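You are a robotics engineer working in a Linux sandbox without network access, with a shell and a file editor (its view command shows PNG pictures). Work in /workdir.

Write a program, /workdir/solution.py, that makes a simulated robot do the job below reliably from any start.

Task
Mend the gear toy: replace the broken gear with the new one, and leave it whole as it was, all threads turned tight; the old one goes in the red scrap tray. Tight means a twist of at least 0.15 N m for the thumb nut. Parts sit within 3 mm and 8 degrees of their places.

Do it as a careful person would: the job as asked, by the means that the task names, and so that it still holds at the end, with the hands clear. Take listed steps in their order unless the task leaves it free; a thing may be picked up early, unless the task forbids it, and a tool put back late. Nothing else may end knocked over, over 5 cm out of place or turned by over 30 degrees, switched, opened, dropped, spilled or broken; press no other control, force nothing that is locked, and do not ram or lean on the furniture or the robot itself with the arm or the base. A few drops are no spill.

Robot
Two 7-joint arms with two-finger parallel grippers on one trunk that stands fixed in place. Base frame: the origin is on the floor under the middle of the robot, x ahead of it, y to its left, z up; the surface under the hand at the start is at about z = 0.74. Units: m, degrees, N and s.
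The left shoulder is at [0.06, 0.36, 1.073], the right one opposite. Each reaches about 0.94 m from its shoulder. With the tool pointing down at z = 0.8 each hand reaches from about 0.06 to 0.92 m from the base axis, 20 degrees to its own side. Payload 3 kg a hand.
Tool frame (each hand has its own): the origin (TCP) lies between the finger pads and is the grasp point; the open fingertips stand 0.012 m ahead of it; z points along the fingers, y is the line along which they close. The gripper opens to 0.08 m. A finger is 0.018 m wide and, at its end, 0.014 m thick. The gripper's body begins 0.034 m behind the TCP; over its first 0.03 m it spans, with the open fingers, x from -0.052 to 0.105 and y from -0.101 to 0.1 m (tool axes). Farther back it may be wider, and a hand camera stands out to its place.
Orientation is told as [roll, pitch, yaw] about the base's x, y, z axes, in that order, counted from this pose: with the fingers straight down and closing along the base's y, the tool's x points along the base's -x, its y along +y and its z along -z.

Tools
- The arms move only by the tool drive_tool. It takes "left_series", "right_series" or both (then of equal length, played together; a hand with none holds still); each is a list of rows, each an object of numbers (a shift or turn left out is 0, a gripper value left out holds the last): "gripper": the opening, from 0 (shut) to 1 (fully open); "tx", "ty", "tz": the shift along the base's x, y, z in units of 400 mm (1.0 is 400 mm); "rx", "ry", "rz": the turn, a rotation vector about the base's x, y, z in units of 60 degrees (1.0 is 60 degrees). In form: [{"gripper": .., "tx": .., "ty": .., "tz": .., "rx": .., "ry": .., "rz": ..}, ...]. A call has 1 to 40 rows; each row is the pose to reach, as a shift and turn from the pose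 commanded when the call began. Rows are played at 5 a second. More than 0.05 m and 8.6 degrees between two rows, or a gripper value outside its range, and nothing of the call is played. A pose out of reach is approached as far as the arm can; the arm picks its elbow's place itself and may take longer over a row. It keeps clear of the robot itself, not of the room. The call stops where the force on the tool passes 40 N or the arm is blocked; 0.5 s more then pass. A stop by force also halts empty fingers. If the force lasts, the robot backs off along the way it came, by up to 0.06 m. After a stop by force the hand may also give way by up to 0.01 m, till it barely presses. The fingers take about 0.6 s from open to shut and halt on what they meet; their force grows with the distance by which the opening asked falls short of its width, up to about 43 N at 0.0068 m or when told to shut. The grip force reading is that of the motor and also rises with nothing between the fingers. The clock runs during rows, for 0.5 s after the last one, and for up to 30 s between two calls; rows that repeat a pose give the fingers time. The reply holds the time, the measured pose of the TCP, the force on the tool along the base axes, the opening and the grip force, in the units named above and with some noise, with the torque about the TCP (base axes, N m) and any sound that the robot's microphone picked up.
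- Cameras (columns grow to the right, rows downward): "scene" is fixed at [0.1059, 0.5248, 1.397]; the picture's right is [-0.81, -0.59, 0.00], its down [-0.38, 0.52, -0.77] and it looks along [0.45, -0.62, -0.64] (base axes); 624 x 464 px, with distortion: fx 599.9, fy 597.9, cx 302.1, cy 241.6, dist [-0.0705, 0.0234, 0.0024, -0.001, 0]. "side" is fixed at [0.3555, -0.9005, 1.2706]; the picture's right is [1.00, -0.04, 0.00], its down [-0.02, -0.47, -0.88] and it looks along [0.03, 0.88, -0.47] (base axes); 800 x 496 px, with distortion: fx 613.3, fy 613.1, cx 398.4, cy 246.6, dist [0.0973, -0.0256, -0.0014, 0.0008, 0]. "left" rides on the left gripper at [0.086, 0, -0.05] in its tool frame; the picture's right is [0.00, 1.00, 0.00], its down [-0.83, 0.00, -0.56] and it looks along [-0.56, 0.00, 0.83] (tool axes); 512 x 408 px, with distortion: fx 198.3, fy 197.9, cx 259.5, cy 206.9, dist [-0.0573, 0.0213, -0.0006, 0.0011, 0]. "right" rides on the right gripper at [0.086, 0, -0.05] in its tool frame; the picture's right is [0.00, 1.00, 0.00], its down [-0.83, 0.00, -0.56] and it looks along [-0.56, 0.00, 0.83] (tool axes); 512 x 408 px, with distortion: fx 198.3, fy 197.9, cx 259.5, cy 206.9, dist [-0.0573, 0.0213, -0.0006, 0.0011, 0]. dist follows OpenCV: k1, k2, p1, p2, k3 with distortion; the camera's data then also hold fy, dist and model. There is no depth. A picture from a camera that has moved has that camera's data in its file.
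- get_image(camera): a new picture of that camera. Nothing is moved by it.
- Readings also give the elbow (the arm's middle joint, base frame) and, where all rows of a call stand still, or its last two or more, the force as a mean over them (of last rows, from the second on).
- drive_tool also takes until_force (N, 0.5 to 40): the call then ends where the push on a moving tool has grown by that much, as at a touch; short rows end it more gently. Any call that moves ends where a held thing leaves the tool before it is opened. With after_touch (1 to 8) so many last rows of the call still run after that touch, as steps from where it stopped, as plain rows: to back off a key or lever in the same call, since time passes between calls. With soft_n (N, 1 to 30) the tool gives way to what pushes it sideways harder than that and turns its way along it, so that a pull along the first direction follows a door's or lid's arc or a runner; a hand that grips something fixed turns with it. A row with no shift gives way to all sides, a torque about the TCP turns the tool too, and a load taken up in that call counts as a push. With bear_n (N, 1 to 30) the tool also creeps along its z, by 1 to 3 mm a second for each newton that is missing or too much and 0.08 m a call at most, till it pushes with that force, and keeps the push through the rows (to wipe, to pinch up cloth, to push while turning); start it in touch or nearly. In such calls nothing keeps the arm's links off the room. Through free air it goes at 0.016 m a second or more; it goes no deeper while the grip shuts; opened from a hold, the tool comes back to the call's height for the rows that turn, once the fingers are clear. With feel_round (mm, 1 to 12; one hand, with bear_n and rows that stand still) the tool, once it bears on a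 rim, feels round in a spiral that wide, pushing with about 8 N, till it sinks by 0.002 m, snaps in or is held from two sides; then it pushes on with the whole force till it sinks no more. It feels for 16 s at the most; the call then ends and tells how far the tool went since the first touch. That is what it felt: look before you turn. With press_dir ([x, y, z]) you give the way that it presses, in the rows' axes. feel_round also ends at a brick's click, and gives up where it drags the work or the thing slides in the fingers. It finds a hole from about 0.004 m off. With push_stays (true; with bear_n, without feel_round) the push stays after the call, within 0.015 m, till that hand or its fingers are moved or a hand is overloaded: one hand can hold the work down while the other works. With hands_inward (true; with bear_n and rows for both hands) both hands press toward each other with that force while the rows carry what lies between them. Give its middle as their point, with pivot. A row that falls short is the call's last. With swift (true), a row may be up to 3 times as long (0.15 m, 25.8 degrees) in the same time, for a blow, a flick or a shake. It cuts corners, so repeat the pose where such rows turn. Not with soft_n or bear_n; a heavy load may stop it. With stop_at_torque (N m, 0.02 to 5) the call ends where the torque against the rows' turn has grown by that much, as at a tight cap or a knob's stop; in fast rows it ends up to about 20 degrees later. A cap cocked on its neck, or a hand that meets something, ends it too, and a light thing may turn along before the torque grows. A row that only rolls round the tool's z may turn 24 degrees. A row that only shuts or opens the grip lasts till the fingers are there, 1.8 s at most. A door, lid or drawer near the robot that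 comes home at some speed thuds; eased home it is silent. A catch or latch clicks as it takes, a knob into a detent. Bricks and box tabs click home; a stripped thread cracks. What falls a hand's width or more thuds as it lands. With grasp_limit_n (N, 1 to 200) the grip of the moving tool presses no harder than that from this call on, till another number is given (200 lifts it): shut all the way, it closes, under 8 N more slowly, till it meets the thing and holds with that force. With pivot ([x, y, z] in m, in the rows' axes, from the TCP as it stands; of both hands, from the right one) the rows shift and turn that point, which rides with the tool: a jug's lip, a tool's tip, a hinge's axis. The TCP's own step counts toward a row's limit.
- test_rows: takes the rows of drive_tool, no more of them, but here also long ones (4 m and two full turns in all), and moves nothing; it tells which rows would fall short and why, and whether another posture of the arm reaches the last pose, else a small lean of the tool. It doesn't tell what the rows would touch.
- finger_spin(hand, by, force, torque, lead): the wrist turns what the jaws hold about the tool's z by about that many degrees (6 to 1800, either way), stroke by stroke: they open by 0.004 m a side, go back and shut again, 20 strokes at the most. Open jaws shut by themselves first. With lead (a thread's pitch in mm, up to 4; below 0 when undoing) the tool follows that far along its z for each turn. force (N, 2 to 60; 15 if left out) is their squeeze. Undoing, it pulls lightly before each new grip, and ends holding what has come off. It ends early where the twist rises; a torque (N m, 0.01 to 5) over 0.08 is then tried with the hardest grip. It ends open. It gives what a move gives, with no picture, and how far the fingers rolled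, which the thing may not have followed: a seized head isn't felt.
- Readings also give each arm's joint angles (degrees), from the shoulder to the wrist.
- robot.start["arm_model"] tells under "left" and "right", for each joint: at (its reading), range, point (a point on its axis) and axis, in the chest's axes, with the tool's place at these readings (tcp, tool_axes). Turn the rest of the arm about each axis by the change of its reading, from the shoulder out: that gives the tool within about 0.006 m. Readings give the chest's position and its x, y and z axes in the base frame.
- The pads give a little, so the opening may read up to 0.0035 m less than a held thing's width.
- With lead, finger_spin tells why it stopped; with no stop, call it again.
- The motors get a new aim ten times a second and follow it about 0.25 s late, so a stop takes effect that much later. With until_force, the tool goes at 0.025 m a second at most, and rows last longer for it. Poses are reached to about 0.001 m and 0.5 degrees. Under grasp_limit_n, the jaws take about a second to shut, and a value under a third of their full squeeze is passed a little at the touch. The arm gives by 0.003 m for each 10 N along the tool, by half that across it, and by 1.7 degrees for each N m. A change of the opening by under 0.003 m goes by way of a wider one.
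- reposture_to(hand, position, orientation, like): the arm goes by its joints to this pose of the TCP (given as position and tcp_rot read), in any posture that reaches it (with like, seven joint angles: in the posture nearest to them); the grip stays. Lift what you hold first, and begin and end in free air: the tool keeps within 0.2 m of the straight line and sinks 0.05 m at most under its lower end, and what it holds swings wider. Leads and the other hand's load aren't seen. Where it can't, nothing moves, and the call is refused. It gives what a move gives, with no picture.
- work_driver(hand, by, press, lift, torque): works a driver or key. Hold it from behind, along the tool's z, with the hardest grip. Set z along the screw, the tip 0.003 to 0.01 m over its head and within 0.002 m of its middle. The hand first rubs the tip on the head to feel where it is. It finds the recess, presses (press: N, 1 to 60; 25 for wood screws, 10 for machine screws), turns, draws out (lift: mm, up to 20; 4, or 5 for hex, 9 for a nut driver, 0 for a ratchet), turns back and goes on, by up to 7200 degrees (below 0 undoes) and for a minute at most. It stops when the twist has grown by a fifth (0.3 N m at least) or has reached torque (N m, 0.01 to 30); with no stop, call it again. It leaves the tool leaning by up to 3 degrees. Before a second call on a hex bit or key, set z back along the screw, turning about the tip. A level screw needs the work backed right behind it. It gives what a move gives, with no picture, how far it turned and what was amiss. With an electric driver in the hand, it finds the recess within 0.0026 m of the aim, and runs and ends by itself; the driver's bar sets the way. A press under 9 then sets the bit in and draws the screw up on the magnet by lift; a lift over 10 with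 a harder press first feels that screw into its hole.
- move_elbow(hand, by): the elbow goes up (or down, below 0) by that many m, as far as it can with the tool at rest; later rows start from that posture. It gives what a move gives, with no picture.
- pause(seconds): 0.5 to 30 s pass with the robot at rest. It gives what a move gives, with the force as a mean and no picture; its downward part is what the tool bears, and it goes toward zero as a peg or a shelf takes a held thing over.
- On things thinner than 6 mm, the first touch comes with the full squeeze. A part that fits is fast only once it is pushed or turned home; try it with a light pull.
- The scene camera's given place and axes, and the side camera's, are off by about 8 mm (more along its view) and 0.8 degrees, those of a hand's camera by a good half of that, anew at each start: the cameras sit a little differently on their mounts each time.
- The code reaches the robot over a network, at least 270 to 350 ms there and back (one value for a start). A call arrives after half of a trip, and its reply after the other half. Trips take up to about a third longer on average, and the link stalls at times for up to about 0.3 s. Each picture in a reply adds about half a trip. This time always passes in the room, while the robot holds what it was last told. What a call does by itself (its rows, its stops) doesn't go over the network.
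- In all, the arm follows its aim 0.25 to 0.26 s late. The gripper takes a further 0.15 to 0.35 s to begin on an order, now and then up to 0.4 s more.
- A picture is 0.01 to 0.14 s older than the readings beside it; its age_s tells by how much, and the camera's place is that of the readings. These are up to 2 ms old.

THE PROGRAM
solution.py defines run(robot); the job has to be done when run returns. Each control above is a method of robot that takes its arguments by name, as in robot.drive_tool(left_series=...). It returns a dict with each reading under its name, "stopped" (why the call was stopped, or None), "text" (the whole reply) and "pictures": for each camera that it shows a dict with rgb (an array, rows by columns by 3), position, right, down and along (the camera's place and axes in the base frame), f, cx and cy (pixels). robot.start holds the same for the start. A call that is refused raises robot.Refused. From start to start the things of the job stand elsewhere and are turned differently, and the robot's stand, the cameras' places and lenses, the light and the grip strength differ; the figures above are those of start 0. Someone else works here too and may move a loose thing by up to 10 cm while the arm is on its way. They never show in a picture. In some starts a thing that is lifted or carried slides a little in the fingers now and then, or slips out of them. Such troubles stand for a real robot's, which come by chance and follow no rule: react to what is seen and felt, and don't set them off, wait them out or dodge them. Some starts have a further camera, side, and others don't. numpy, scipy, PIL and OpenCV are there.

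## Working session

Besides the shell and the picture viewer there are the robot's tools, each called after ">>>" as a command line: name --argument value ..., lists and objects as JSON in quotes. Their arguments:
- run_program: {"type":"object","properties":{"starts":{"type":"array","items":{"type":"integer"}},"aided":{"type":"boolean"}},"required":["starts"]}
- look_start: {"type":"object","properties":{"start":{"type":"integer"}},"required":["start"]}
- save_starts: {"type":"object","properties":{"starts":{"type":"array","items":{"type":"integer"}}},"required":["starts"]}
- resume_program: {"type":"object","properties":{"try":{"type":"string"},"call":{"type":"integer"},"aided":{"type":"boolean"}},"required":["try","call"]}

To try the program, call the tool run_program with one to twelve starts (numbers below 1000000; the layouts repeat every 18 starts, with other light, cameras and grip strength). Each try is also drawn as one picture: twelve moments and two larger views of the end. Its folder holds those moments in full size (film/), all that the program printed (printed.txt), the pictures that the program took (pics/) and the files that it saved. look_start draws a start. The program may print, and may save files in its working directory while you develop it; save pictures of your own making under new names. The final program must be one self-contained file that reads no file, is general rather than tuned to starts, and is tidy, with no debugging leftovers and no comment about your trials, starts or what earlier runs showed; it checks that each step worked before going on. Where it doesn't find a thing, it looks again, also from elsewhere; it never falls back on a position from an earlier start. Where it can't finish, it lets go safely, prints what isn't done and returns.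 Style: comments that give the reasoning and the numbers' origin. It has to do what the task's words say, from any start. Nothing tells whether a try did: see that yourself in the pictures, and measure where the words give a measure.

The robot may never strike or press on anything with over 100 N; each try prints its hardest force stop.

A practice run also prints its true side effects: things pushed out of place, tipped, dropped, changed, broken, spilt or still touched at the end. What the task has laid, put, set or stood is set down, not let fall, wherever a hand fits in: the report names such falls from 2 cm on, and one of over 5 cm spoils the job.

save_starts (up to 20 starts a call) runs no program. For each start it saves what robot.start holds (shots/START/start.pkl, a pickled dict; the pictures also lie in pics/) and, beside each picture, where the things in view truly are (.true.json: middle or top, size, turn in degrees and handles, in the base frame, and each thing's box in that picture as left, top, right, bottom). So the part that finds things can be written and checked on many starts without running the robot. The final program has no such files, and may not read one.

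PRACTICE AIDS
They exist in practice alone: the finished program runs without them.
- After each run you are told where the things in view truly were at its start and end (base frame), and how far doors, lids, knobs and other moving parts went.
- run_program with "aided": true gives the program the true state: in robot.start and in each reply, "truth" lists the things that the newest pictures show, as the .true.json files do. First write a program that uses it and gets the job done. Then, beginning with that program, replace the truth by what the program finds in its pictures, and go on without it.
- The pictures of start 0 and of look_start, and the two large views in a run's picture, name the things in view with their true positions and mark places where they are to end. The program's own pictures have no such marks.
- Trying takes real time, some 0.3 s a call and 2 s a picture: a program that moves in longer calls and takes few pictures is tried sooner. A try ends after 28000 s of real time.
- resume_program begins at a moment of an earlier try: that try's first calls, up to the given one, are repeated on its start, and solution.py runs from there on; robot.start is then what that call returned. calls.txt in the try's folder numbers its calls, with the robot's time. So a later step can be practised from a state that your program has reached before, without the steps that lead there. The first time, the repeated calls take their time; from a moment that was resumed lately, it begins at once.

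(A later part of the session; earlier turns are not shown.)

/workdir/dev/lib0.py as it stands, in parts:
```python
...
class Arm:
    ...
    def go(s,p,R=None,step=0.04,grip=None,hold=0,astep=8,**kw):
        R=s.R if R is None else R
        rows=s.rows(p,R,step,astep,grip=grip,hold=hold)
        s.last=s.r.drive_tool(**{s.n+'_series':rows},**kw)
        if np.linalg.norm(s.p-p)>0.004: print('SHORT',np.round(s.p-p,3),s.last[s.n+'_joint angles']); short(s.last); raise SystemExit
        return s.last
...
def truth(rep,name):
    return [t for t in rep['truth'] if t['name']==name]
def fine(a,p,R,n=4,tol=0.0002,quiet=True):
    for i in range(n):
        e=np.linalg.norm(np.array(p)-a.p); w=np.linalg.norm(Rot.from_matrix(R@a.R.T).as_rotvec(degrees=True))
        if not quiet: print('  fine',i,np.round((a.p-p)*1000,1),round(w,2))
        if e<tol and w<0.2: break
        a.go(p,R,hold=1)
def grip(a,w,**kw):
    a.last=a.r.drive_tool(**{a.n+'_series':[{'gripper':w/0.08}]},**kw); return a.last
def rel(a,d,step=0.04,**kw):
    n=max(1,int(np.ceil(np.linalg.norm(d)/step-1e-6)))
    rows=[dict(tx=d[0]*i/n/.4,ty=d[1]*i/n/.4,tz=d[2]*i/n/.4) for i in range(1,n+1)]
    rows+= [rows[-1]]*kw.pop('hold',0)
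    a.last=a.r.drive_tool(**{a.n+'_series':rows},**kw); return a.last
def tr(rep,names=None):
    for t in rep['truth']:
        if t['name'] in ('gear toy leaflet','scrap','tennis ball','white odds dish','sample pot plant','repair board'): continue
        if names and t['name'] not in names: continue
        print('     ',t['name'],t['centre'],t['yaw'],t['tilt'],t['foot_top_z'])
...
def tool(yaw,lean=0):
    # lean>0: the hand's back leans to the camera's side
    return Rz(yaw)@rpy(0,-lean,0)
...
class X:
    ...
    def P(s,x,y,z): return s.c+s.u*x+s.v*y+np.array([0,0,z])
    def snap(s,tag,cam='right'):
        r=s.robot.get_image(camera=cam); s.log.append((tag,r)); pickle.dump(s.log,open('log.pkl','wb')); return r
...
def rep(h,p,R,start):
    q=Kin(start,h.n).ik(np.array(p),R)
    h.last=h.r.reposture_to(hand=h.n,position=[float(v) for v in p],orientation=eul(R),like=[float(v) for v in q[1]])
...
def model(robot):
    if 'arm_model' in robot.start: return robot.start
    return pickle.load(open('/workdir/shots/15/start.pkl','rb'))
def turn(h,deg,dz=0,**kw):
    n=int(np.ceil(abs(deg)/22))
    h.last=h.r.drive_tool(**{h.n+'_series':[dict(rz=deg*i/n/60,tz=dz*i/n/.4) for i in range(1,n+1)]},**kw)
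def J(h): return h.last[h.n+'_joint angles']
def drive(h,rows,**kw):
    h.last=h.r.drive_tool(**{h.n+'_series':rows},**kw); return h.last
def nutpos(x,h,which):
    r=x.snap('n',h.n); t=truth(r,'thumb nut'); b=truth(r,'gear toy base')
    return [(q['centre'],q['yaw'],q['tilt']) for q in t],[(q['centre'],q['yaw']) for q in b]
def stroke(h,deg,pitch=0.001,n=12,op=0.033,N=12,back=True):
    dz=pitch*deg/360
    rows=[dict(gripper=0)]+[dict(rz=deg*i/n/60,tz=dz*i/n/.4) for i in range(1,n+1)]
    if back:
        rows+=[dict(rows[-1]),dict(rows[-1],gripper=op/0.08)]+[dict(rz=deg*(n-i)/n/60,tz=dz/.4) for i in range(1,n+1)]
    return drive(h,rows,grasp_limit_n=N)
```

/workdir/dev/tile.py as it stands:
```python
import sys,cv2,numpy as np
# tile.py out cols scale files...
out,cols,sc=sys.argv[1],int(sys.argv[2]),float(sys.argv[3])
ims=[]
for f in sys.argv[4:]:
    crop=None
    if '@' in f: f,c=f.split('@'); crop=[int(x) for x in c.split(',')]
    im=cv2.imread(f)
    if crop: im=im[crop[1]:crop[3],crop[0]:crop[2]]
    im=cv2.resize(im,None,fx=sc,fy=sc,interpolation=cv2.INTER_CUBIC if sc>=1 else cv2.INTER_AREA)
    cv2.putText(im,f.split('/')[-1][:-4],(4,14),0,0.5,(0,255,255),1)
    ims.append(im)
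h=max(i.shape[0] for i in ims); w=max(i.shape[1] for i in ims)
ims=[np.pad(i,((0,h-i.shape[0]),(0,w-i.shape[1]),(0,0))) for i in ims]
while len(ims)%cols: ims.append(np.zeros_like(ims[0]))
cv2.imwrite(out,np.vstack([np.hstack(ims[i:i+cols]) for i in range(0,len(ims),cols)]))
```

```bash
cd /workdir; cat dev/lib0.py > solution.py; cat >> solution.py <<'EOF'
def run(robot):
    x=X(robot,(0.3817,-0.0900),-89.6); a,b,P,yaw=x.a,x.b,x.P,x.yaw; S=model(robot)
    def st(h,tag):
        l=h.last; n=h.n; print(tag,l['clock'],l[n+'_position'],l.get(n+'_mean force',l[n+'_force']),l[n+'_ft_torque'][2],l[n+'_grip_width'],l[n+'_grip_force'],(l['stopped'] or '')[:30])
    grip(b,0.033); b.go([0.3815,-0.0053,0.816],tool(-80),astep=8.5); fine(b,[0.3815,-0.0053,0.8085],tool(-80),n=2)
    drive(b,[dict(gripper=0),{},{},{}],grasp_limit_n=200); st(b,'grip'); print(b.last['text'][-300:])
    print(nutpos(x,b,0))
    for k in range(16):
        drive(b,[dict(rz=-3/60)]*2); T=[b.last['left_ft_torque'][2]]
        for j in range(2): T.append(robot.pause(seconds=0.5)['left_ft_torque'][2])
        print(b.last['left_tcp_rot'][2],T,b.last['left_grip_width'],end=' | ')
        if k%4==3: print(nutpos(x,b,0)[0][0])
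        if np.mean(T)>0.3: break
    print(nutpos(x,b,0))
EOF
```

```text
(no output)
```

>>> resume_program --try "runs/024_start15" --call 127 --aided true

```text
start 15: the program ran to its end; ended at 359 s after 59 calls; force stops 0; side effects: sp nut1 is still touched; picture: runs/025_start15/film.png
truly, at the start (base frame, m): gear toy base middle [0.38, -0.089, 0.777], turned -90.0 degrees; crank gear middle [0.38, -0.047, 0.788], turned -75.0 degrees; flower gear middle [0.381, -0.131, 0.788], turned -75.0 degrees; new gear middle [0.494, -0.236, 0.759], turned 116.0 degrees; gear cover middle [0.38, -0.089, 0.795], turned -90.0 degrees; thumb nut middle [0.38, -0.005, 0.801], turned -90.0 degrees; thumb nut middle [0.381, -0.173, 0.801], turned -90.0 degrees; crank middle [0.383, -0.058, 0.819], turned -75.0 degrees; flower wheel middle [0.381, -0.133, 0.816], turned -75.0 degrees; broken gear middle [0.383, -0.089, 0.778], turned -90.0 degrees; scrap top [0.474, 0.161, 0.753], turned -90.0 degrees; red scrap tray middle [0.474, 0.161, 0.761], turned -90.0 degrees; gear toy leaflet middle [0.743, 0.01, 0.873], turned -87.0 degrees; repair board middle [0.396, -0.11, 0.744], turned -90.0 degrees; sample pot plant middle [0.874, -0.44, 0.851], turned -90.0 degrees; tennis ball middle [0.634, 0.42, 0.777], turned 101.0 degrees
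truly, at the end (base frame, m): gear toy base middle [0.349, -0.083, 0.778], turned -112.0 degrees; crank gear middle [0.365, -0.044, 0.789], turned -95.0 degrees; flower gear middle [0.333, -0.122, 0.789], turned -97.0 degrees; new gear middle [0.494, -0.236, 0.759], turned 116.0 degrees; gear cover middle [0.349, -0.083, 0.796], turned -112.0 degrees; thumb nut middle [0.381, -0.006, 0.802], turned -110.0 degrees; thumb nut middle [0.317, -0.161, 0.802], turned -112.0 degrees; crank middle [0.343, 0.07, 0.771], turned -74.0 degrees; flower wheel middle [0.412, -0.293, 0.768], turned -75.0 degrees; broken gear middle [0.353, -0.085, 0.779], turned -112.0 degrees; repair board middle [0.396, -0.11, 0.744], turned -90.0 degrees; red scrap tray middle [0.475, 0.161, 0.761], turned -90.0 degrees; gear toy leaflet middle [0.743, 0.01, 0.873], turned -87.0 degrees
grip 292.5 [0.3814, -0.0054, 0.8088] [0.28, 0.26, 0.38] 0.01 0.0245 28.5 
73
right_grip_force: 0.0
right_joint angles: [-14.4, -31.1, 21.4, 167.2, 16.2, 43.2, -8.1]
right_elbow: [-0.0243, -0.3093, 1.383]
left joints allow a turn about the tool's z of: [220.0, -190.0]
chest position: [-0.0002, -0.0001, 1.0729]
chest axes: [[1.0, 0.0, 0.0], [0.0, 1.0, 0.0], [0.0, 0.0, 1.0]]
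([([0.381, -0.005, 0.801], -64.0, 0), ([0.382, -0.173, 0.801], -90.0, 0)], [([0.382, -0.089, 0.777], -90.0)])
-82.7 [0.11, 0.08, 0.07] 0.0245 | -85.6 [0.12, 0.05, 0.04] 0.0245 | -88.6 [0.11, 0.06, 0.06] 0.0245 | -91.7 [0.13, 0.0, 0.02] 0.0245 | ([0.381, -0.005, 0.802], -76.0, 0)
-94.3 [0.21, 0.15, 0.08] 0.0245 | -97.5 [0.11, 0.08, 0.06] 0.0245 | -100.4 [0.27, 0.09, 0.08] 0.0245 | -103.2 [0.29, 0.12, 0.1] 0.0245 | ([0.381, -0.004, 0.802], -86.0, 0)
-106.3 [0.19, 0.16, 0.17] 0.0245 | -109.7 [0.21, 0.1, 0.08] 0.0246 | -112.4 [0.09, 0.07, 0.09] 0.0246 | -115.6 [0.18, 0.14, 0.07] 0.0246 | ([0.381, -0.005, 0.802], -98.0, 1)
-118.5 [0.09, 0.14, 0.07] 0.0246 | -121.4 [0.25, 0.15, 0.03] 0.0246 | -124.7 [0.19, 0.19, 0.1] 0.0246 | -127.6 [0.13, 0.15, 0.1] 0.0246 | ([0.381, -0.006, 0.802], -110.0, 1)
([([0.381, -0.006, 0.802], -110.0, 1), ([0.317, -0.161, 0.802], -112.0, 1)], [([0.349, -0.083, 0.778], -112.0)])
```

```bash
cd /workdir; cat dev/lib0.py > solution.py; cat >> solution.py <<'EOF'
def run(robot):
    x=X(robot,(0.3817,-0.0900),-89.6); a,b,P,yaw=x.a,x.b,x.P,x.yaw; S=model(robot)
    def st(h,tag):
        l=h.last; n=h.n; print(tag,l['clock'],l[n+'_position'],l.get(n+'_mean force',l[n+'_force']),l[n+'_ft_torque'][2],l[n+'_grip_width'],l[n+'_grip_force'],(l['stopped'] or '')[:30])
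    grip(b,0.033); b.go([0.3815,-0.0053,0.816],tool(-80),astep=8.5); fine(b,[0.3815,-0.0053,0.8105],tool(-80),n=2)
    drive(b,[dict(gripper=0),{},{},{}],grasp_limit_n=200); st(b,'grip')
    rel(b,[0,0,-0.005],step=0.002,hold=2); st(b,'press')
    for k in range(14):
        drive(b,[dict(rz=-3/60),dict(rz=-6/60)]); T=[b.last['left_ft_torque'][2]]
        r=x.snap('n','left'); T.append(r['left_ft_torque'][2]); n=max(truth(r,'thumb nut'),key=lambda t:t['centre'][1]); t=truth(r,'gear toy base')[0]
        print(b.last['left_tcp_rot'][2],T,b.last['left_force'][2],b.last['left_position'][2],n['yaw'],t['yaw'],[l for l in b.last['text'].split('\n') if 'sound' in l or 'crack' in l])
        if np.mean(T)>0.8 or t['yaw']<-100: break
EOF
```

```text
(no output)
```

>>> resume_program --try "runs/024_start15" --call 127 --aided true

```text
start 15: the program crashed; ended at 296 s after 8 calls; force stops 0; side effects: sp nut1 is still touched; picture: runs/026_start15/film.png
truly, at the start (base frame, m): gear toy base middle [0.38, -0.089, 0.777], turned -90.0 degrees; crank gear middle [0.38, -0.047, 0.788], turned -75.0 degrees; flower gear middle [0.381, -0.131, 0.788], turned -75.0 degrees; new gear middle [0.494, -0.236, 0.759], turned 116.0 degrees; gear cover middle [0.38, -0.089, 0.795], turned -90.0 degrees; thumb nut middle [0.38, -0.005, 0.801], turned -90.0 degrees; thumb nut middle [0.381, -0.173, 0.801], turned -90.0 degrees; crank middle [0.383, -0.058, 0.819], turned -75.0 degrees; flower wheel middle [0.381, -0.133, 0.816], turned -75.0 degrees; broken gear middle [0.383, -0.089, 0.778], turned -90.0 degrees; scrap top [0.474, 0.161, 0.753], turned -90.0 degrees; red scrap tray middle [0.474, 0.161, 0.761], turned -90.0 degrees; gear toy leaflet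 middle [0.743, 0.01, 0.873], turned -87.0 degrees; repair board middle [0.396, -0.11, 0.744], turned -90.0 degrees; sample pot plant middle [0.874, -0.44, 0.851], turned -90.0 degrees; tennis ball middle [0.634, 0.42, 0.777], turned 101.0 degrees
truly, at the end (base frame, m): gear toy base middle [0.382, -0.089, 0.777], turned -90.0 degrees; crank gear middle [0.382, -0.047, 0.788], turned -72.0 degrees; flower gear middle [0.382, -0.131, 0.788], turned -75.0 degrees; new gear middle [0.494, -0.236, 0.759], turned 116.0 degrees; gear cover middle [0.382, -0.089, 0.795], turned -90.0 degrees; thumb nut middle [0.382, -0.005, 0.801], turned -70.0 degrees; thumb nut middle [0.382, -0.173, 0.801], turned -90.0 degrees; crank middle [0.343, 0.07, 0.771], turned -74.0 degrees; flower wheel middle [0.412, -0.293, 0.768], turned -75.0 degrees; broken gear middle [0.385, -0.089, 0.778], turned -90.0 degrees; repair board middle [0.396, -0.11, 0.744], turned -90.0 degrees; red scrap tray middle [0.475, 0.161, 0.761], turned -90.0 degrees; gear toy leaflet middle [0.743, 0.01, 0.873], turned -87.0 degrees
grip 292.5 [0.3815, -0.0048, 0.8109] [-0.47, 0.1, 0.2] 0.02 0.0246 29.4 
press 294.3 [0.3816, -0.0048, 0.8109] [-1.53, 2.13, 12.42] 0.03 0.0246 29.0 
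Traceback (most recent call last):
  File "solution.py", line 135, in run
    r=x.snap('n','left'); T.append(r['left_ft_torque'][2]); n=max(truth(r,'thumb nut'),key=lambda t:t['centre'][1]); t=truth(r,'gear toy base')[0]
                                   ~^^^^^^^^^^^^^^^^^^
KeyError: 'left_ft_torque'
```

```bash
cd /workdir; sed -i "s/r=x.snap('n','left'); T.append(r\['left_ft_torque'\]\[2\]);/T.append(robot.pause(seconds=0.5)['left_ft_torque'][2]); r=x.snap('n','left');/" solution.py; python - <<'EOF'
import pickle
l=pickle.load(open('/workdir/runs/026_start15/log.pkl','rb'))
print([k for k in l[0][1]]); print(l[0][1]['pictures']['left'].keys())
EOF
```

```text
['stopped', 'text', 'taken', 'truth', 'pictures']
dict_keys(['position', 'right', 'down', 'along', 'f', 'cx', 'cy', 'fy', 'dist', 'model', 'age_s', 'rgb'])
```

>>> resume_program --try "runs/024_start15" --call 127 --aided true

```text
start 15: the program ran to its end; ended at 337 s after 48 calls; force stops 0; side effects: sp nut1 is still touched; picture: runs/027_start15/film.png
truly, at the start (base frame, m): gear toy base middle [0.38, -0.089, 0.777], turned -90.0 degrees; crank gear middle [0.38, -0.047, 0.788], turned -75.0 degrees; flower gear middle [0.381, -0.131, 0.788], turned -75.0 degrees; new gear middle [0.494, -0.236, 0.759], turned 116.0 degrees; gear cover middle [0.38, -0.089, 0.795], turned -90.0 degrees; thumb nut middle [0.38, -0.005, 0.801], turned -90.0 degrees; thumb nut middle [0.381, -0.173, 0.801], turned -90.0 degrees; crank middle [0.383, -0.058, 0.819], turned -75.0 degrees; flower wheel middle [0.381, -0.133, 0.816], turned -75.0 degrees; broken gear middle [0.383, -0.089, 0.778], turned -90.0 degrees; scrap top [0.474, 0.161, 0.753], turned -90.0 degrees; red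 scrap tray middle [0.474, 0.161, 0.761], turned -90.0 degrees; gear toy leaflet middle [0.743, 0.01, 0.873], turned -87.0 degrees; repair board middle [0.396, -0.11, 0.744], turned -90.0 degrees; sample pot plant middle [0.874, -0.44, 0.851], turned -90.0 degrees; tennis ball middle [0.634, 0.42, 0.777], turned 101.0 degrees
truly, at the end (base frame, m): gear toy base middle [0.382, -0.089, 0.777], turned -91.0 degrees; crank gear middle [0.383, -0.047, 0.788], turned -73.0 degrees; flower gear middle [0.382, -0.131, 0.788], turned -76.0 degrees; new gear middle [0.494, -0.236, 0.759], turned 115.0 degrees; gear cover middle [0.382, -0.089, 0.795], turned -91.0 degrees; thumb nut middle [0.383, -0.005, 0.801], turned -94.0 degrees; thumb nut middle [0.381, -0.173, 0.801], turned -91.0 degrees; crank middle [0.343, 0.07, 0.771], turned -74.0 degrees; flower wheel middle [0.412, -0.293, 0.768], turned -75.0 degrees; broken gear middle [0.385, -0.089, 0.778], turned -91.0 degrees; repair board middle [0.396, -0.11, 0.744], turned -90.0 degrees; red scrap tray middle [0.475, 0.161, 0.761], turned -90.0 degrees; gear toy leaflet middle [0.743, 0.01, 0.873], turned -87.0 degrees
grip 292.4 [0.3814, -0.0057, 0.8108] [0.32, 0.16, 0.22] 0.0 0.0245 28.2 
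press 294.3 [0.3815, -0.0058, 0.8107] [-2.38, 4.23, 13.64] 0.0 0.0245 29.5 
-85.8 [0.2, 0.05] 13.9 0.8107 -70.0 -90.0 []
-91.7 [0.19, 0.05] 13.3 0.8104 -75.0 -90.0 []
-97.4 [0.23, 0.16] 8.7 0.8103 -80.0 -90.0 []
-103.5 [0.33, 0.16] 9.9 0.8098 -85.0 -90.0 []
-109.8 [0.28, 0.11] 8.9 0.8093 -85.0 -90.0 []
-115.7 [0.23, 0.1] 6.3 0.8086 -86.0 -90.0 []
-121.7 [0.11, 0.07] 6.9 0.8082 -86.0 -90.0 []
-128.0 [0.11, -0.07] 7.8 0.8082 -86.0 -90.0 []
-133.6 [0.35, 0.11] 8.8 0.8082 -87.0 -90.0 []
-139.2 [0.4, 0.16] 9.3 0.8081 -92.0 -91.0 []
-145.4 [0.22, 0.22] 8.3 0.8082 -93.0 -91.0 []
-151.4 [0.22, 0.03] 6.4 0.8082 -94.0 -91.0 []
-157.6 [0.16, 0.04] 7.9 0.8082 -94.0 -91.0 []
-163.7 [0.16, 0.03] 5.9 0.8082 -94.0 -91.0 []
```

```bash
cd /workdir; cat dev/lib0.py > solution.py; cat >> solution.py <<'EOF'
def run(robot):
    x=X(robot,(0.3820,-0.0892),-89.5); a,b,P,yaw=x.a,x.b,x.P,x.yaw; S=model(robot)
    def st(h,tag):
        l=h.last; n=h.n; print(tag,l['clock'],l[n+'_position'],l.get(n+'_mean force',l[n+'_force']),l[n+'_grip_width'],(l['stopped'] or '')[:20])
    def down(h,p,z,w):
        h.go([p[0],p[1],h.p[2]]); h.go([p[0],p[1],z+0.004]); rel(h,[0,0,-0.012],step=0.002,until_force=3); st(h,'down'); grip(h,w); x.snap('down',h.n); rel(h,[0,0,0.05]); x.snap('parked',h.n)
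    down(b,(0.475,0.04),0.771,0.04)
    b.go([0.42,0.22,0.95],tool(0))
    a.last=b.last
    p=P(0.084,0,0.8155)
    rep(a,p+[0,0,0.08],tool(-20),S); a.go(p+[0,0,0.03],grip=0.033); print(J(a))
    turn(a,-150-J(a)[6]); y0=a.last['right_tcp_rot'][2]; print(J(a))
    fine(a,p,tool(y0),n=3); st(a,'fine')
    grip(a,0,grasp_limit_n=200); rel(a,[0,0,-0.004]); drive(a,[dict(rz=8*k/60) for k in range(1,9)]); st(a,'loosen'); rel(a,[0,0,0.004]); grip(a,0.033); turn(a,-64); fine(a,p,tool(y0),n=2); print(nutpos(x,a,0))
    for i in range(8):
        stroke(a,250,n=11)
        if a.last['stopped']: st(a,'!'); return
    print(J(a))
    stroke(a,250,n=11,back=False); st(a,'last'); print(J(a))
    rel(a,[0,0,0.003],hold=3); st(a,'pull'); print(nutpos(x,a,0))
    if a.last['right_mean force'][2]<-1: return
    rel(a,[0,0,0.025]); x.snap('nut','right')
    down(a,(0.48,-0.165),0.771,0.04)
    a.go([0.45,-0.33,0.95]); b.last=a.last
    b.go(P(0,0,0.90),tool(yaw),grip=0.078); x.snap('cover','left'); fine(b,P(0,0,0.85),tool(yaw),n=1); x.snap('cover','left')
    fine(b,P(0,0,0.798),tool(yaw),n=3); x.snap('cover','left'); drive(b,[dict(gripper=0),{},{}],grasp_limit_n=15); st(b,'cover')
    for i in range(4): rel(b,[0,0,0.005],hold=2); st(b,'lift')
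    rel(b,[0,0,0.02]); tr(x.snap('cover','left'),('gear cover','gear toy base'))
EOF
```

```text
(no output)
```

>>> resume_program --try "runs/022_start15" --call 91 --aided true

```text
start 15: the program ran to its end; ended at 300 s after 45 calls; force stops 0; side effects: none; picture: runs/028_start15/film.png
truly, at the start (base frame, m): gear toy base middle [0.38, -0.089, 0.777], turned -90.0 degrees; crank gear middle [0.38, -0.047, 0.788], turned -75.0 degrees; flower gear middle [0.381, -0.131, 0.788], turned -75.0 degrees; new gear middle [0.494, -0.236, 0.759], turned 116.0 degrees; gear cover middle [0.38, -0.089, 0.795], turned -90.0 degrees; thumb nut middle [0.38, -0.005, 0.801], turned -90.0 degrees; thumb nut middle [0.381, -0.173, 0.801], turned -90.0 degrees; crank middle [0.383, -0.058, 0.819], turned -75.0 degrees; flower wheel middle [0.381, -0.133, 0.816], turned -75.0 degrees; broken gear middle [0.383, -0.089, 0.778], turned -90.0 degrees; scrap top [0.474, 0.161, 0.753], turned -90.0 degrees; red scrap tray middle [0.474, 0.161, 0.761], turned -90.0 degrees; gear toy leaflet middle [0.743, 0.01, 0.873], turned -87.0 degrees; repair board middle [0.396, -0.11, 0.744], turned -90.0 degrees; sample pot plant middle [0.874, -0.44, 0.851], turned -90.0 degrees; tennis ball middle [0.634, 0.42, 0.777], turned 101.0 degrees
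truly, at the end (base frame, m): gear toy base middle [0.381, -0.089, 0.777], turned -89.0 degrees; crank gear middle [0.381, -0.047, 0.788], turned -72.0 degrees; flower gear middle [0.382, -0.131, 0.788], turned -75.0 degrees; new gear middle [0.494, -0.236, 0.759], turned 116.0 degrees; gear cover middle [0.381, -0.089, 0.795], turned -90.0 degrees; thumb nut middle [0.476, 0.042, 0.756], turned -50.0 degrees; thumb nut middle [0.481, -0.164, 0.756], turned 61.0 degrees; crank middle [0.343, 0.07, 0.771], turned -74.0 degrees; flower wheel middle [0.412, -0.293, 0.768], turned -75.0 degrees; broken gear middle [0.385, -0.089, 0.778], turned -90.0 degrees; scrap top [0.475, 0.161, 0.753], turned -90.0 degrees; repair board middle [0.396, -0.11, 0.744], turned -90.0 degrees; red scrap tray middle [0.475, 0.161, 0.761], turned -90.0 degrees; gear toy leaflet middle [0.743, 0.01, 0.873], turned -87.0 degrees
down 192.4 [0.4764, 0.042, 0.7709] [-0.5, -0.3, 0.0] 0.0253 stopped in row 5 (le
[29.7, 0.1, 0.4, 160.8, 0.2, 19.3, 49.8]
[129.8, 72.9, -85.8, 153.6, 86.1, 72.8, 118.5]
fine 211.1 [0.3834, -0.1729, 0.8157] [0.9, 0.3, 0.4] 0.0327 
loosen 216.0 [0.3831, -0.1727, 0.8157] [-3.4, -1.1, 11.8] 0.0245 
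([([0.476, 0.042, 0.756], -50.0, 0), ([0.383, -0.173, 0.801], -26.0, 0)], [([0.382, -0.089, 0.777], -89.0)])
[128.1, 73.9, -81.3, 152.9, 90.2, 71.8, 118.3]
last 282.5 [0.3824, -0.1731, 0.8223] [-0.2, 1.0, 0.5] 0.0251 
[128.2, 74.1, -81.5, 153.0, 90.3, 72.1, -132.6]
pull 284.1 [0.3824, -0.173, 0.8247] [-0.14, -0.04, -0.01] 0.0251 
([([0.476, 0.042, 0.756], -50.0, 0), ([0.382, -0.173, 0.811], 61.0, 0)], [([0.381, -0.089, 0.777], -89.0)])
down 290.5 [0.4804, -0.1641, 0.7702] [-0.4, 0.3, -0.3] 0.0251 stopped in row 5 (ri
SHORT [0.002 0.023 0.004] [34.3, 12.9, 18.3, 130.0, -6.6, 38.0, -25.5]
left hand out of reach, approached as far as the arm can: row 12 (row 12: the arm would meet the other arm; short by 0.022 m and 7.0 degrees)
left joints allow a turn about the tool's z of: [220.0, 0.0]
```

```bash
cd /workdir; tail -8 runs/028_start15/calls.txt; cat dev/lib0.py > solution.py; cat >> solution.py <<'EOF'
def run(robot):
    x=X(robot,(0.3814,-0.0892),-89.5); a,b,P,yaw=x.a,x.b,x.P,x.yaw; S=model(robot)
    def st(h,tag):
        l=h.last; n=h.n; print(tag,l['clock'],l[n+'_position'],l.get(n+'_mean force',l[n+'_force']),l[n+'_grip_width'],(l['stopped'] or '')[:20])
    def down(h,p,z,w):
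        h.go([p[0],p[1],h.p[2]]); h.go([p[0],p[1],z+0.004]); rel(h,[0,0,-0.012],step=0.002,until_force=3); st(h,'down'); grip(h,w); x.snap('down',h.n); rel(h,[0,0,0.05]); x.snap('parked',h.n)
    rep(a,[0.48,-0.40,1.0],tool(0),S); b.last=a.last
    rep(b,P(0,0,0.90),tool(yaw),S); grip(b,0.078); x.snap('cover','left'); fine(b,P(0,0,0.85),tool(yaw),n=1); x.snap('cover','left')
    fine(b,P(0,0,0.798),tool(yaw),n=3); x.snap('cover','left'); drive(b,[dict(gripper=0),{},{}],grasp_limit_n=15); st(b,'cover')
    for i in range(4): rel(b,[0,0,0.005],hold=2); st(b,'lift')
    rel(b,[0,0,0.02]); tr(x.snap('cover','left'),('gear cover','gear toy base'))
    down(b,(0.29,-0.05),0.762,0.078)
    b.go([0.29,-0.05,0.90]); x.snap('cover','left')
    for yw in (0,-90,-180):
        b.go(P(0,0,0.84),tool(yw),grip=0.04); x.snap('open','left')
    b.go(P(0,0,0.84),tool(yaw)); fine(b,P(0,0,0.79),tool(yaw),n=2); x.snap('gear','left')
    drive(b,[dict(gripper=0),{},{}],grasp_limit_n=15); st(b,'gear')
    for i in range(4): rel(b,[0,0,0.005],hold=2); st(b,'lift')
    rel(b,[0,0,0.02]); tr(x.snap('gear','left'),('broken gear','gear toy base'))
EOF
```

```text
129 288.7 s drive_tool
130 290.5 s drive_tool
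131 291.9 s drive_tool
132 292.2 s get_image
133 293.6 s drive_tool
134 293.9 s get_image
135 296.2 s drive_tool
136 299.4 s drive_tool
```

>>> resume_program --try "runs/028_start15" --call 134 --aided true

```text
start 15: the program ran to its end; ended at 322 s after 19 calls; force stops 1, the hardest at 40 N; side effects: sp cover is still touched; picture: runs/029_start15/film.png
truly, at the start (base frame, m): gear toy base middle [0.38, -0.089, 0.777], turned -90.0 degrees; crank gear middle [0.38, -0.047, 0.788], turned -75.0 degrees; flower gear middle [0.381, -0.131, 0.788], turned -75.0 degrees; new gear middle [0.494, -0.236, 0.759], turned 116.0 degrees; gear cover middle [0.38, -0.089, 0.795], turned -90.0 degrees; thumb nut middle [0.38, -0.005, 0.801], turned -90.0 degrees; thumb nut middle [0.381, -0.173, 0.801], turned -90.0 degrees; crank middle [0.383, -0.058, 0.819], turned -75.0 degrees; flower wheel middle [0.381, -0.133, 0.816], turned -75.0 degrees; broken gear middle [0.383, -0.089, 0.778], turned -90.0 degrees; scrap top [0.474, 0.161, 0.753], turned -90.0 degrees; red scrap tray middle [0.474, 0.161, 0.761], turned -90.0 degrees; gear toy leaflet middle [0.743, 0.01, 0.873], turned -87.0 degrees; repair board middle [0.396, -0.11, 0.744], turned -90.0 degrees; sample pot plant middle [0.874, -0.44, 0.851], turned -90.0 degrees; tennis ball middle [0.634, 0.42, 0.777], turned 101.0 degrees
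truly, at the end (base frame, m): gear toy base middle [0.381, -0.089, 0.777], turned -89.0 degrees; crank gear middle [0.381, -0.047, 0.788], turned -72.0 degrees; flower gear middle [0.382, -0.131, 0.788], turned -75.0 degrees; new gear middle [0.494, -0.236, 0.759], turned 116.0 degrees; gear cover middle [0.289, -0.049, 0.773], turned -90.0 degrees; thumb nut middle [0.476, 0.042, 0.756], turned -50.0 degrees; thumb nut middle [0.481, -0.165, 0.756], turned 63.0 degrees; crank middle [0.343, 0.07, 0.771], turned -74.0 degrees; flower wheel middle [0.384, -0.292, 0.771], turned -97.0 degrees; broken gear middle [0.385, -0.089, 0.778], turned -90.0 degrees; scrap top [0.475, 0.161, 0.753], turned -90.0 degrees; repair board middle [0.396, -0.11, 0.744], turned -90.0 degrees; red scrap tray middle [0.475, 0.161, 0.761], turned -90.0 degrees; sample pot plant middle [0.874, -0.44, 0.851], turned -90.0 degrees
cover 311.9 [0.3816, -0.0899, 0.7986] [-0.03, 0.04, 0.06] 0.0538 
lift 313.4 [0.3816, -0.0895, 0.8029] [0.05, -0.16, -0.75] 0.0538 
lift 314.8 [0.3817, -0.0894, 0.8078] [0.19, -0.05, -0.18] 0.0538 
lift 316.2 [0.3819, -0.0897, 0.8138] [0.24, 0.14, -0.27] 0.0538 
lift 317.6 [0.3819, -0.0895, 0.8182] [-0.16, 0.03, -0.21] 0.0538 
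      gear toy base [0.381, -0.089, 0.777] -89.0 0 [0.749, 0.805]
      gear cover [0.383, -0.089, 0.835] -90.0 0 [0.83, 0.841]
SHORT [-0.001  0.     0.012] [56.5, 23.0, 3.5, 141.0, -3.6, 16.9, -26.4]
left joints allow a turn about the tool's z of: [220.0, -190.0]
stops so far: 1, the hardest at 40 N
stopped in row 2 (left hand): the force on the tool passed its limit at 40 N (the readings are from after the stop); the commanded pose is now the measured one
```

```bash
cd /workdir; ls runs/029_start15/pics/*.png | tr '\n' ' '
```

```text
runs/029_start15/pics/171_right.png runs/029_start15/pics/175_left.png runs/029_start15/pics/177_left.png runs/029_start15/pics/182_left.png runs/029_start15/pics/189_left.png 
```

View /workdir/runs/029_start15/film.png

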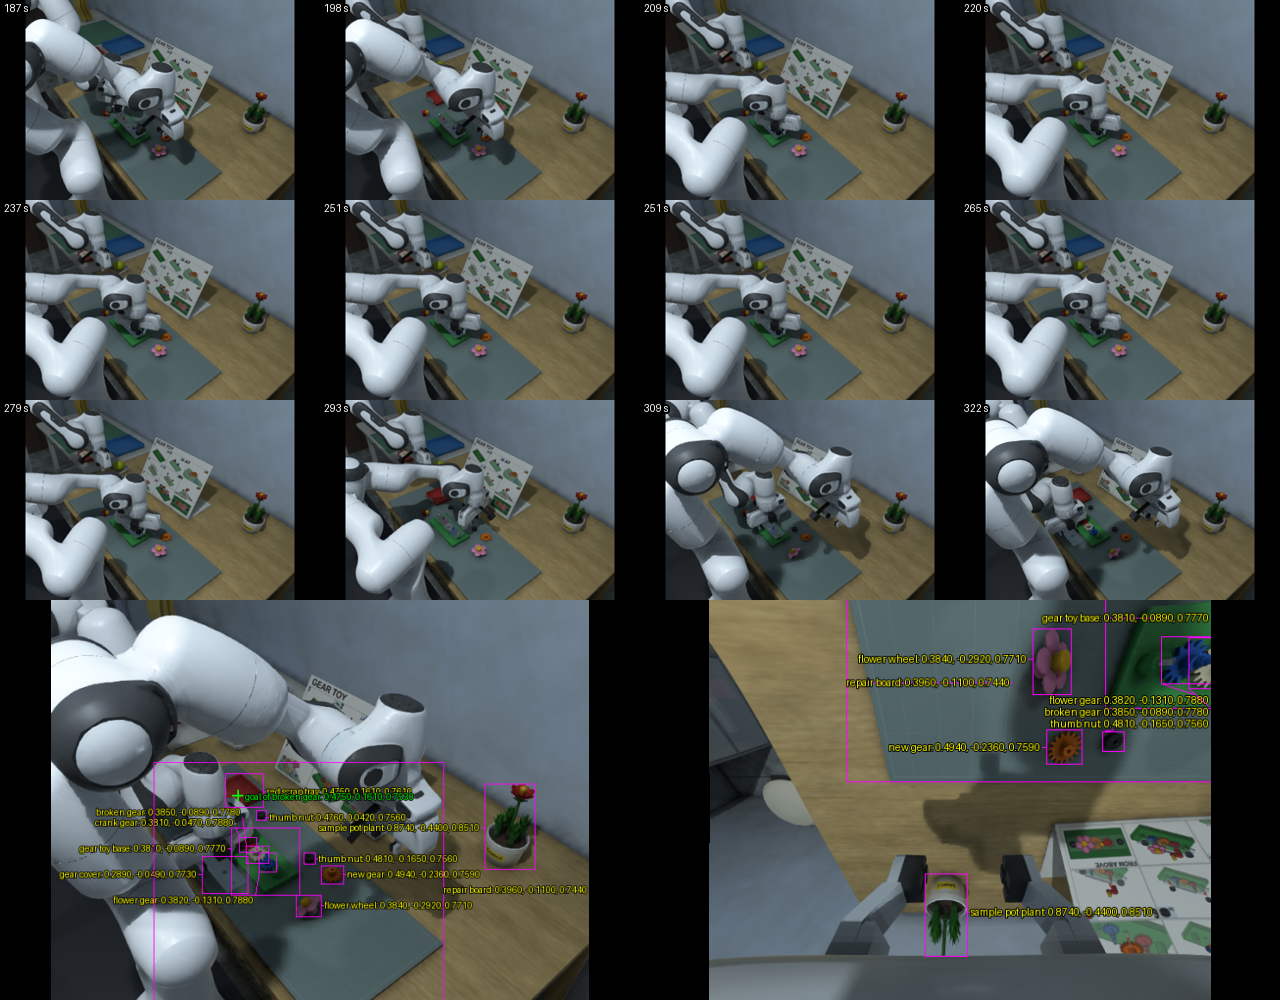

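```bash
cd /workdir; P=runs/029_start15/pics; python dev/tile.py dev/a.png 2 1.6 $P/175_left.png $P/177_left.png $P/182_left.png $P/189_left.png; tail -20 runs/029_start15/calls.txt
```

```text
134 293.7 s get_image
135 298.5 s reposture_to
136 300.8 s reposture_to
137 302.4 s drive_tool
138 302.7 s get_image
139 304.4 s drive_tool
140 304.7 s get_image
141 306.3 s drive_tool
142 307.5 s drive_tool
143 308.9 s drive_tool
144 309.2 s get_image
145 311.9 s drive_tool
146 313.4 s drive_tool
147 314.8 s drive_tool
148 316.2 s drive_tool
149 317.6 s drive_tool
150 318.7 s drive_tool
151 319.0 s get_image
152 320.7 s drive_tool
153 322.2 s drive_tool
```

View /workdir/dev/a.png

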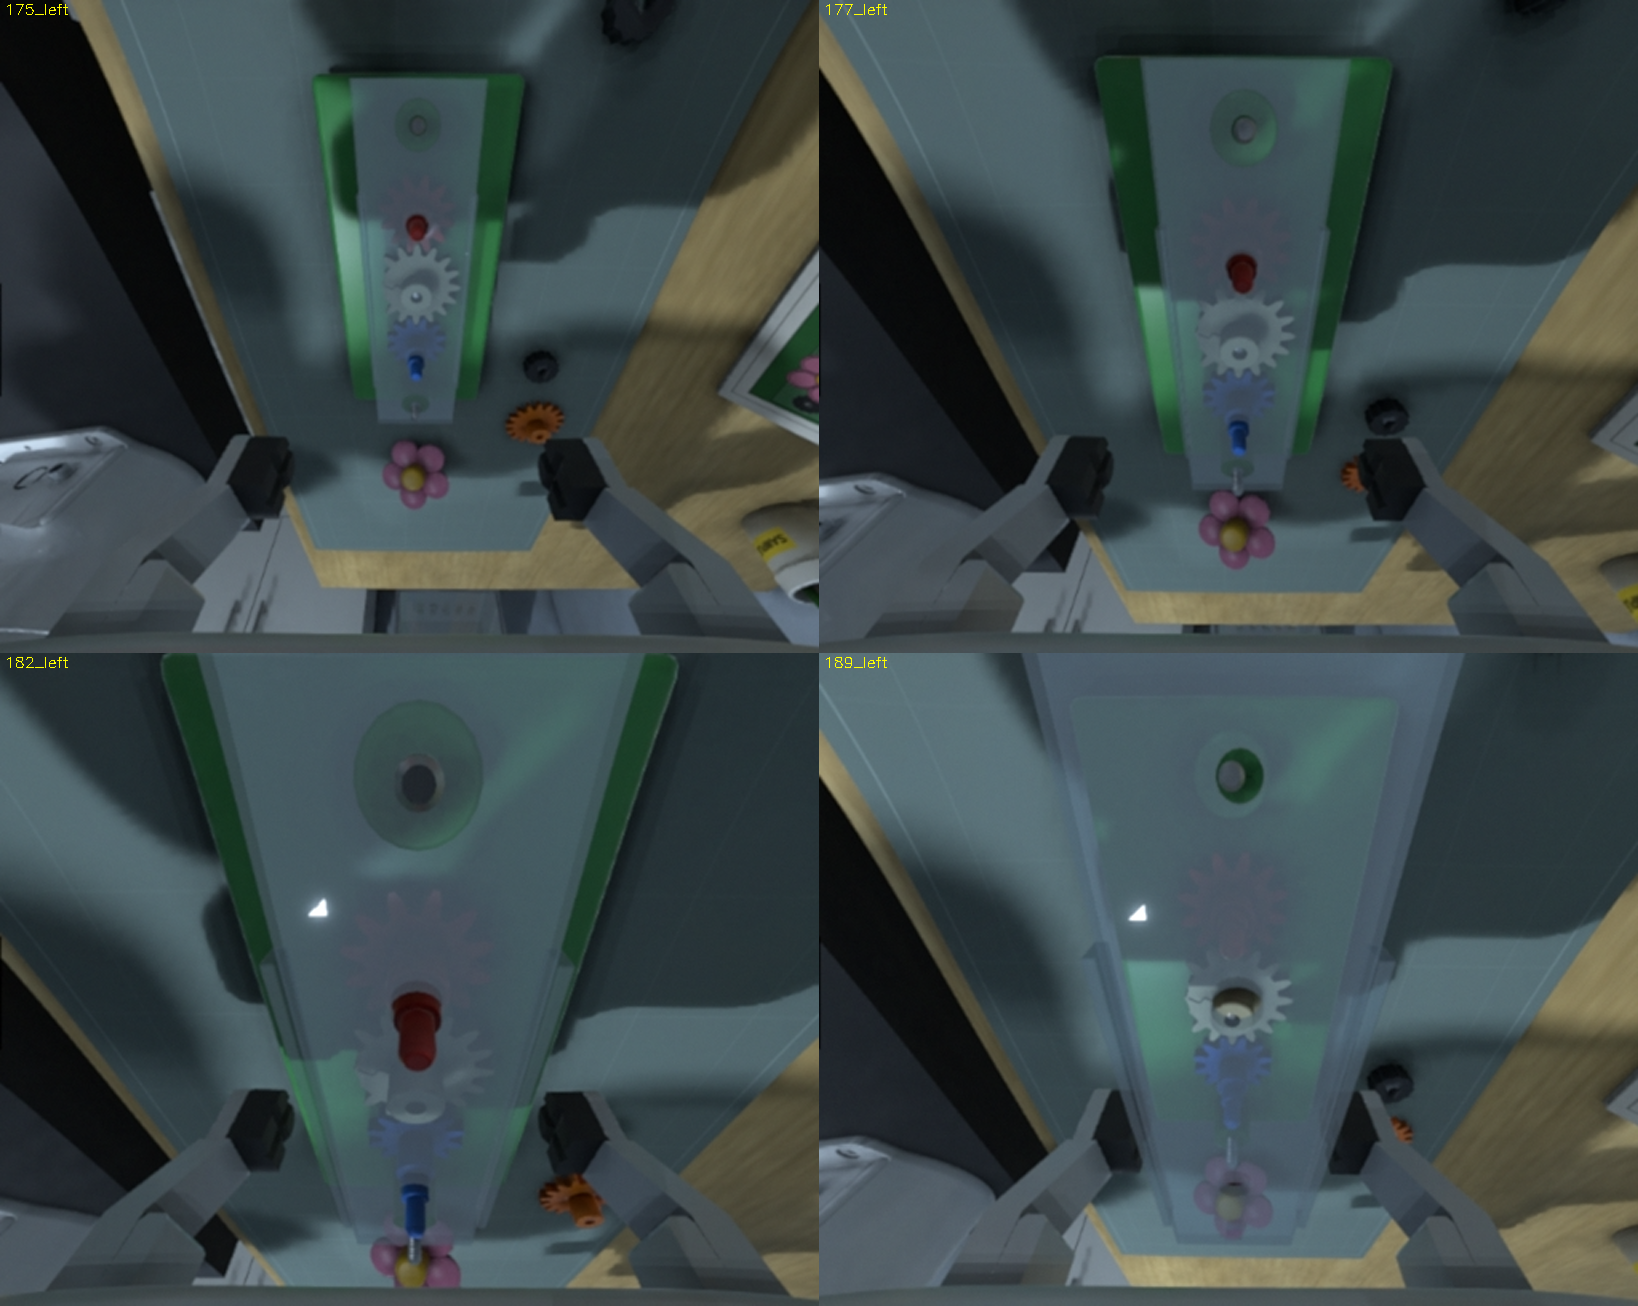

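```bash
cd /workdir; cat > dev/lay.py <<'EOF'
import json,glob,pickle,cv2,numpy as np
ims=[];L={}
for s in range(18):
    th={}
    for f in glob.glob(f'shots/{s}/pics/*.true.json'):
        for t in json.load(open(f))['things']:
            if 'centre' in t: th[(t['name'],tuple(t['centre']))]=t
    L[s]=list(th.values())
    im=np.full((300,400,3),255,np.uint8); K=300
    def px(p): return (int(200-(p[1]+0.05)*K),int(300-p[0]*K))
    col={'repair board':(150,150,150),'gear toy base':(0,160,0),'new gear':(0,128,255),'red scrap tray':(0,0,220),'gear toy leaflet':(200,0,0),'flower wheel':(200,100,255)}
    for t in th.values():
        if t['name'] in('thumb nut','crank gear','flower gear','broken gear','gear cover','crank'): continue
        a=np.radians(t['yaw']);u=np.array([np.cos(a),np.sin(a)]);v=np.array([-u[1],u[0]]);c=np.array(t['centre'][:2]);w,h=t['size'][:2]
        cv2.polylines(im,[np.array([px(c+u*i*w/2+v*j*h/2) for i,j in((1,1),(1,-1),(-1,-1),(-1,1))])],True,col.get(t['name'],(0,0,0)),1,cv2.LINE_AA)
    for y in(.36,-.36):
        cv2.circle(im,px((.06,y)),int(.32*K),(200,200,0),1);cv2.circle(im,px((.06,y)),int(.78*K),(200,230,200),1)
    cv2.putText(im,str(s),(3,15),0,.5,(0,0,0)); cv2.rectangle(im,(0,0),(399,299),(0,0,0)); ims.append(im)
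pickle.dump(L,open('dev/layouts.pkl','wb'))
ims+= [ims[0]*0]*2
cv2.imwrite('dev/b.png',np.vstack([np.hstack(ims[i:i+4]) for i in range(0,20,4)]))
EOF
python dev/lay.py
```

```text
(no output)
```

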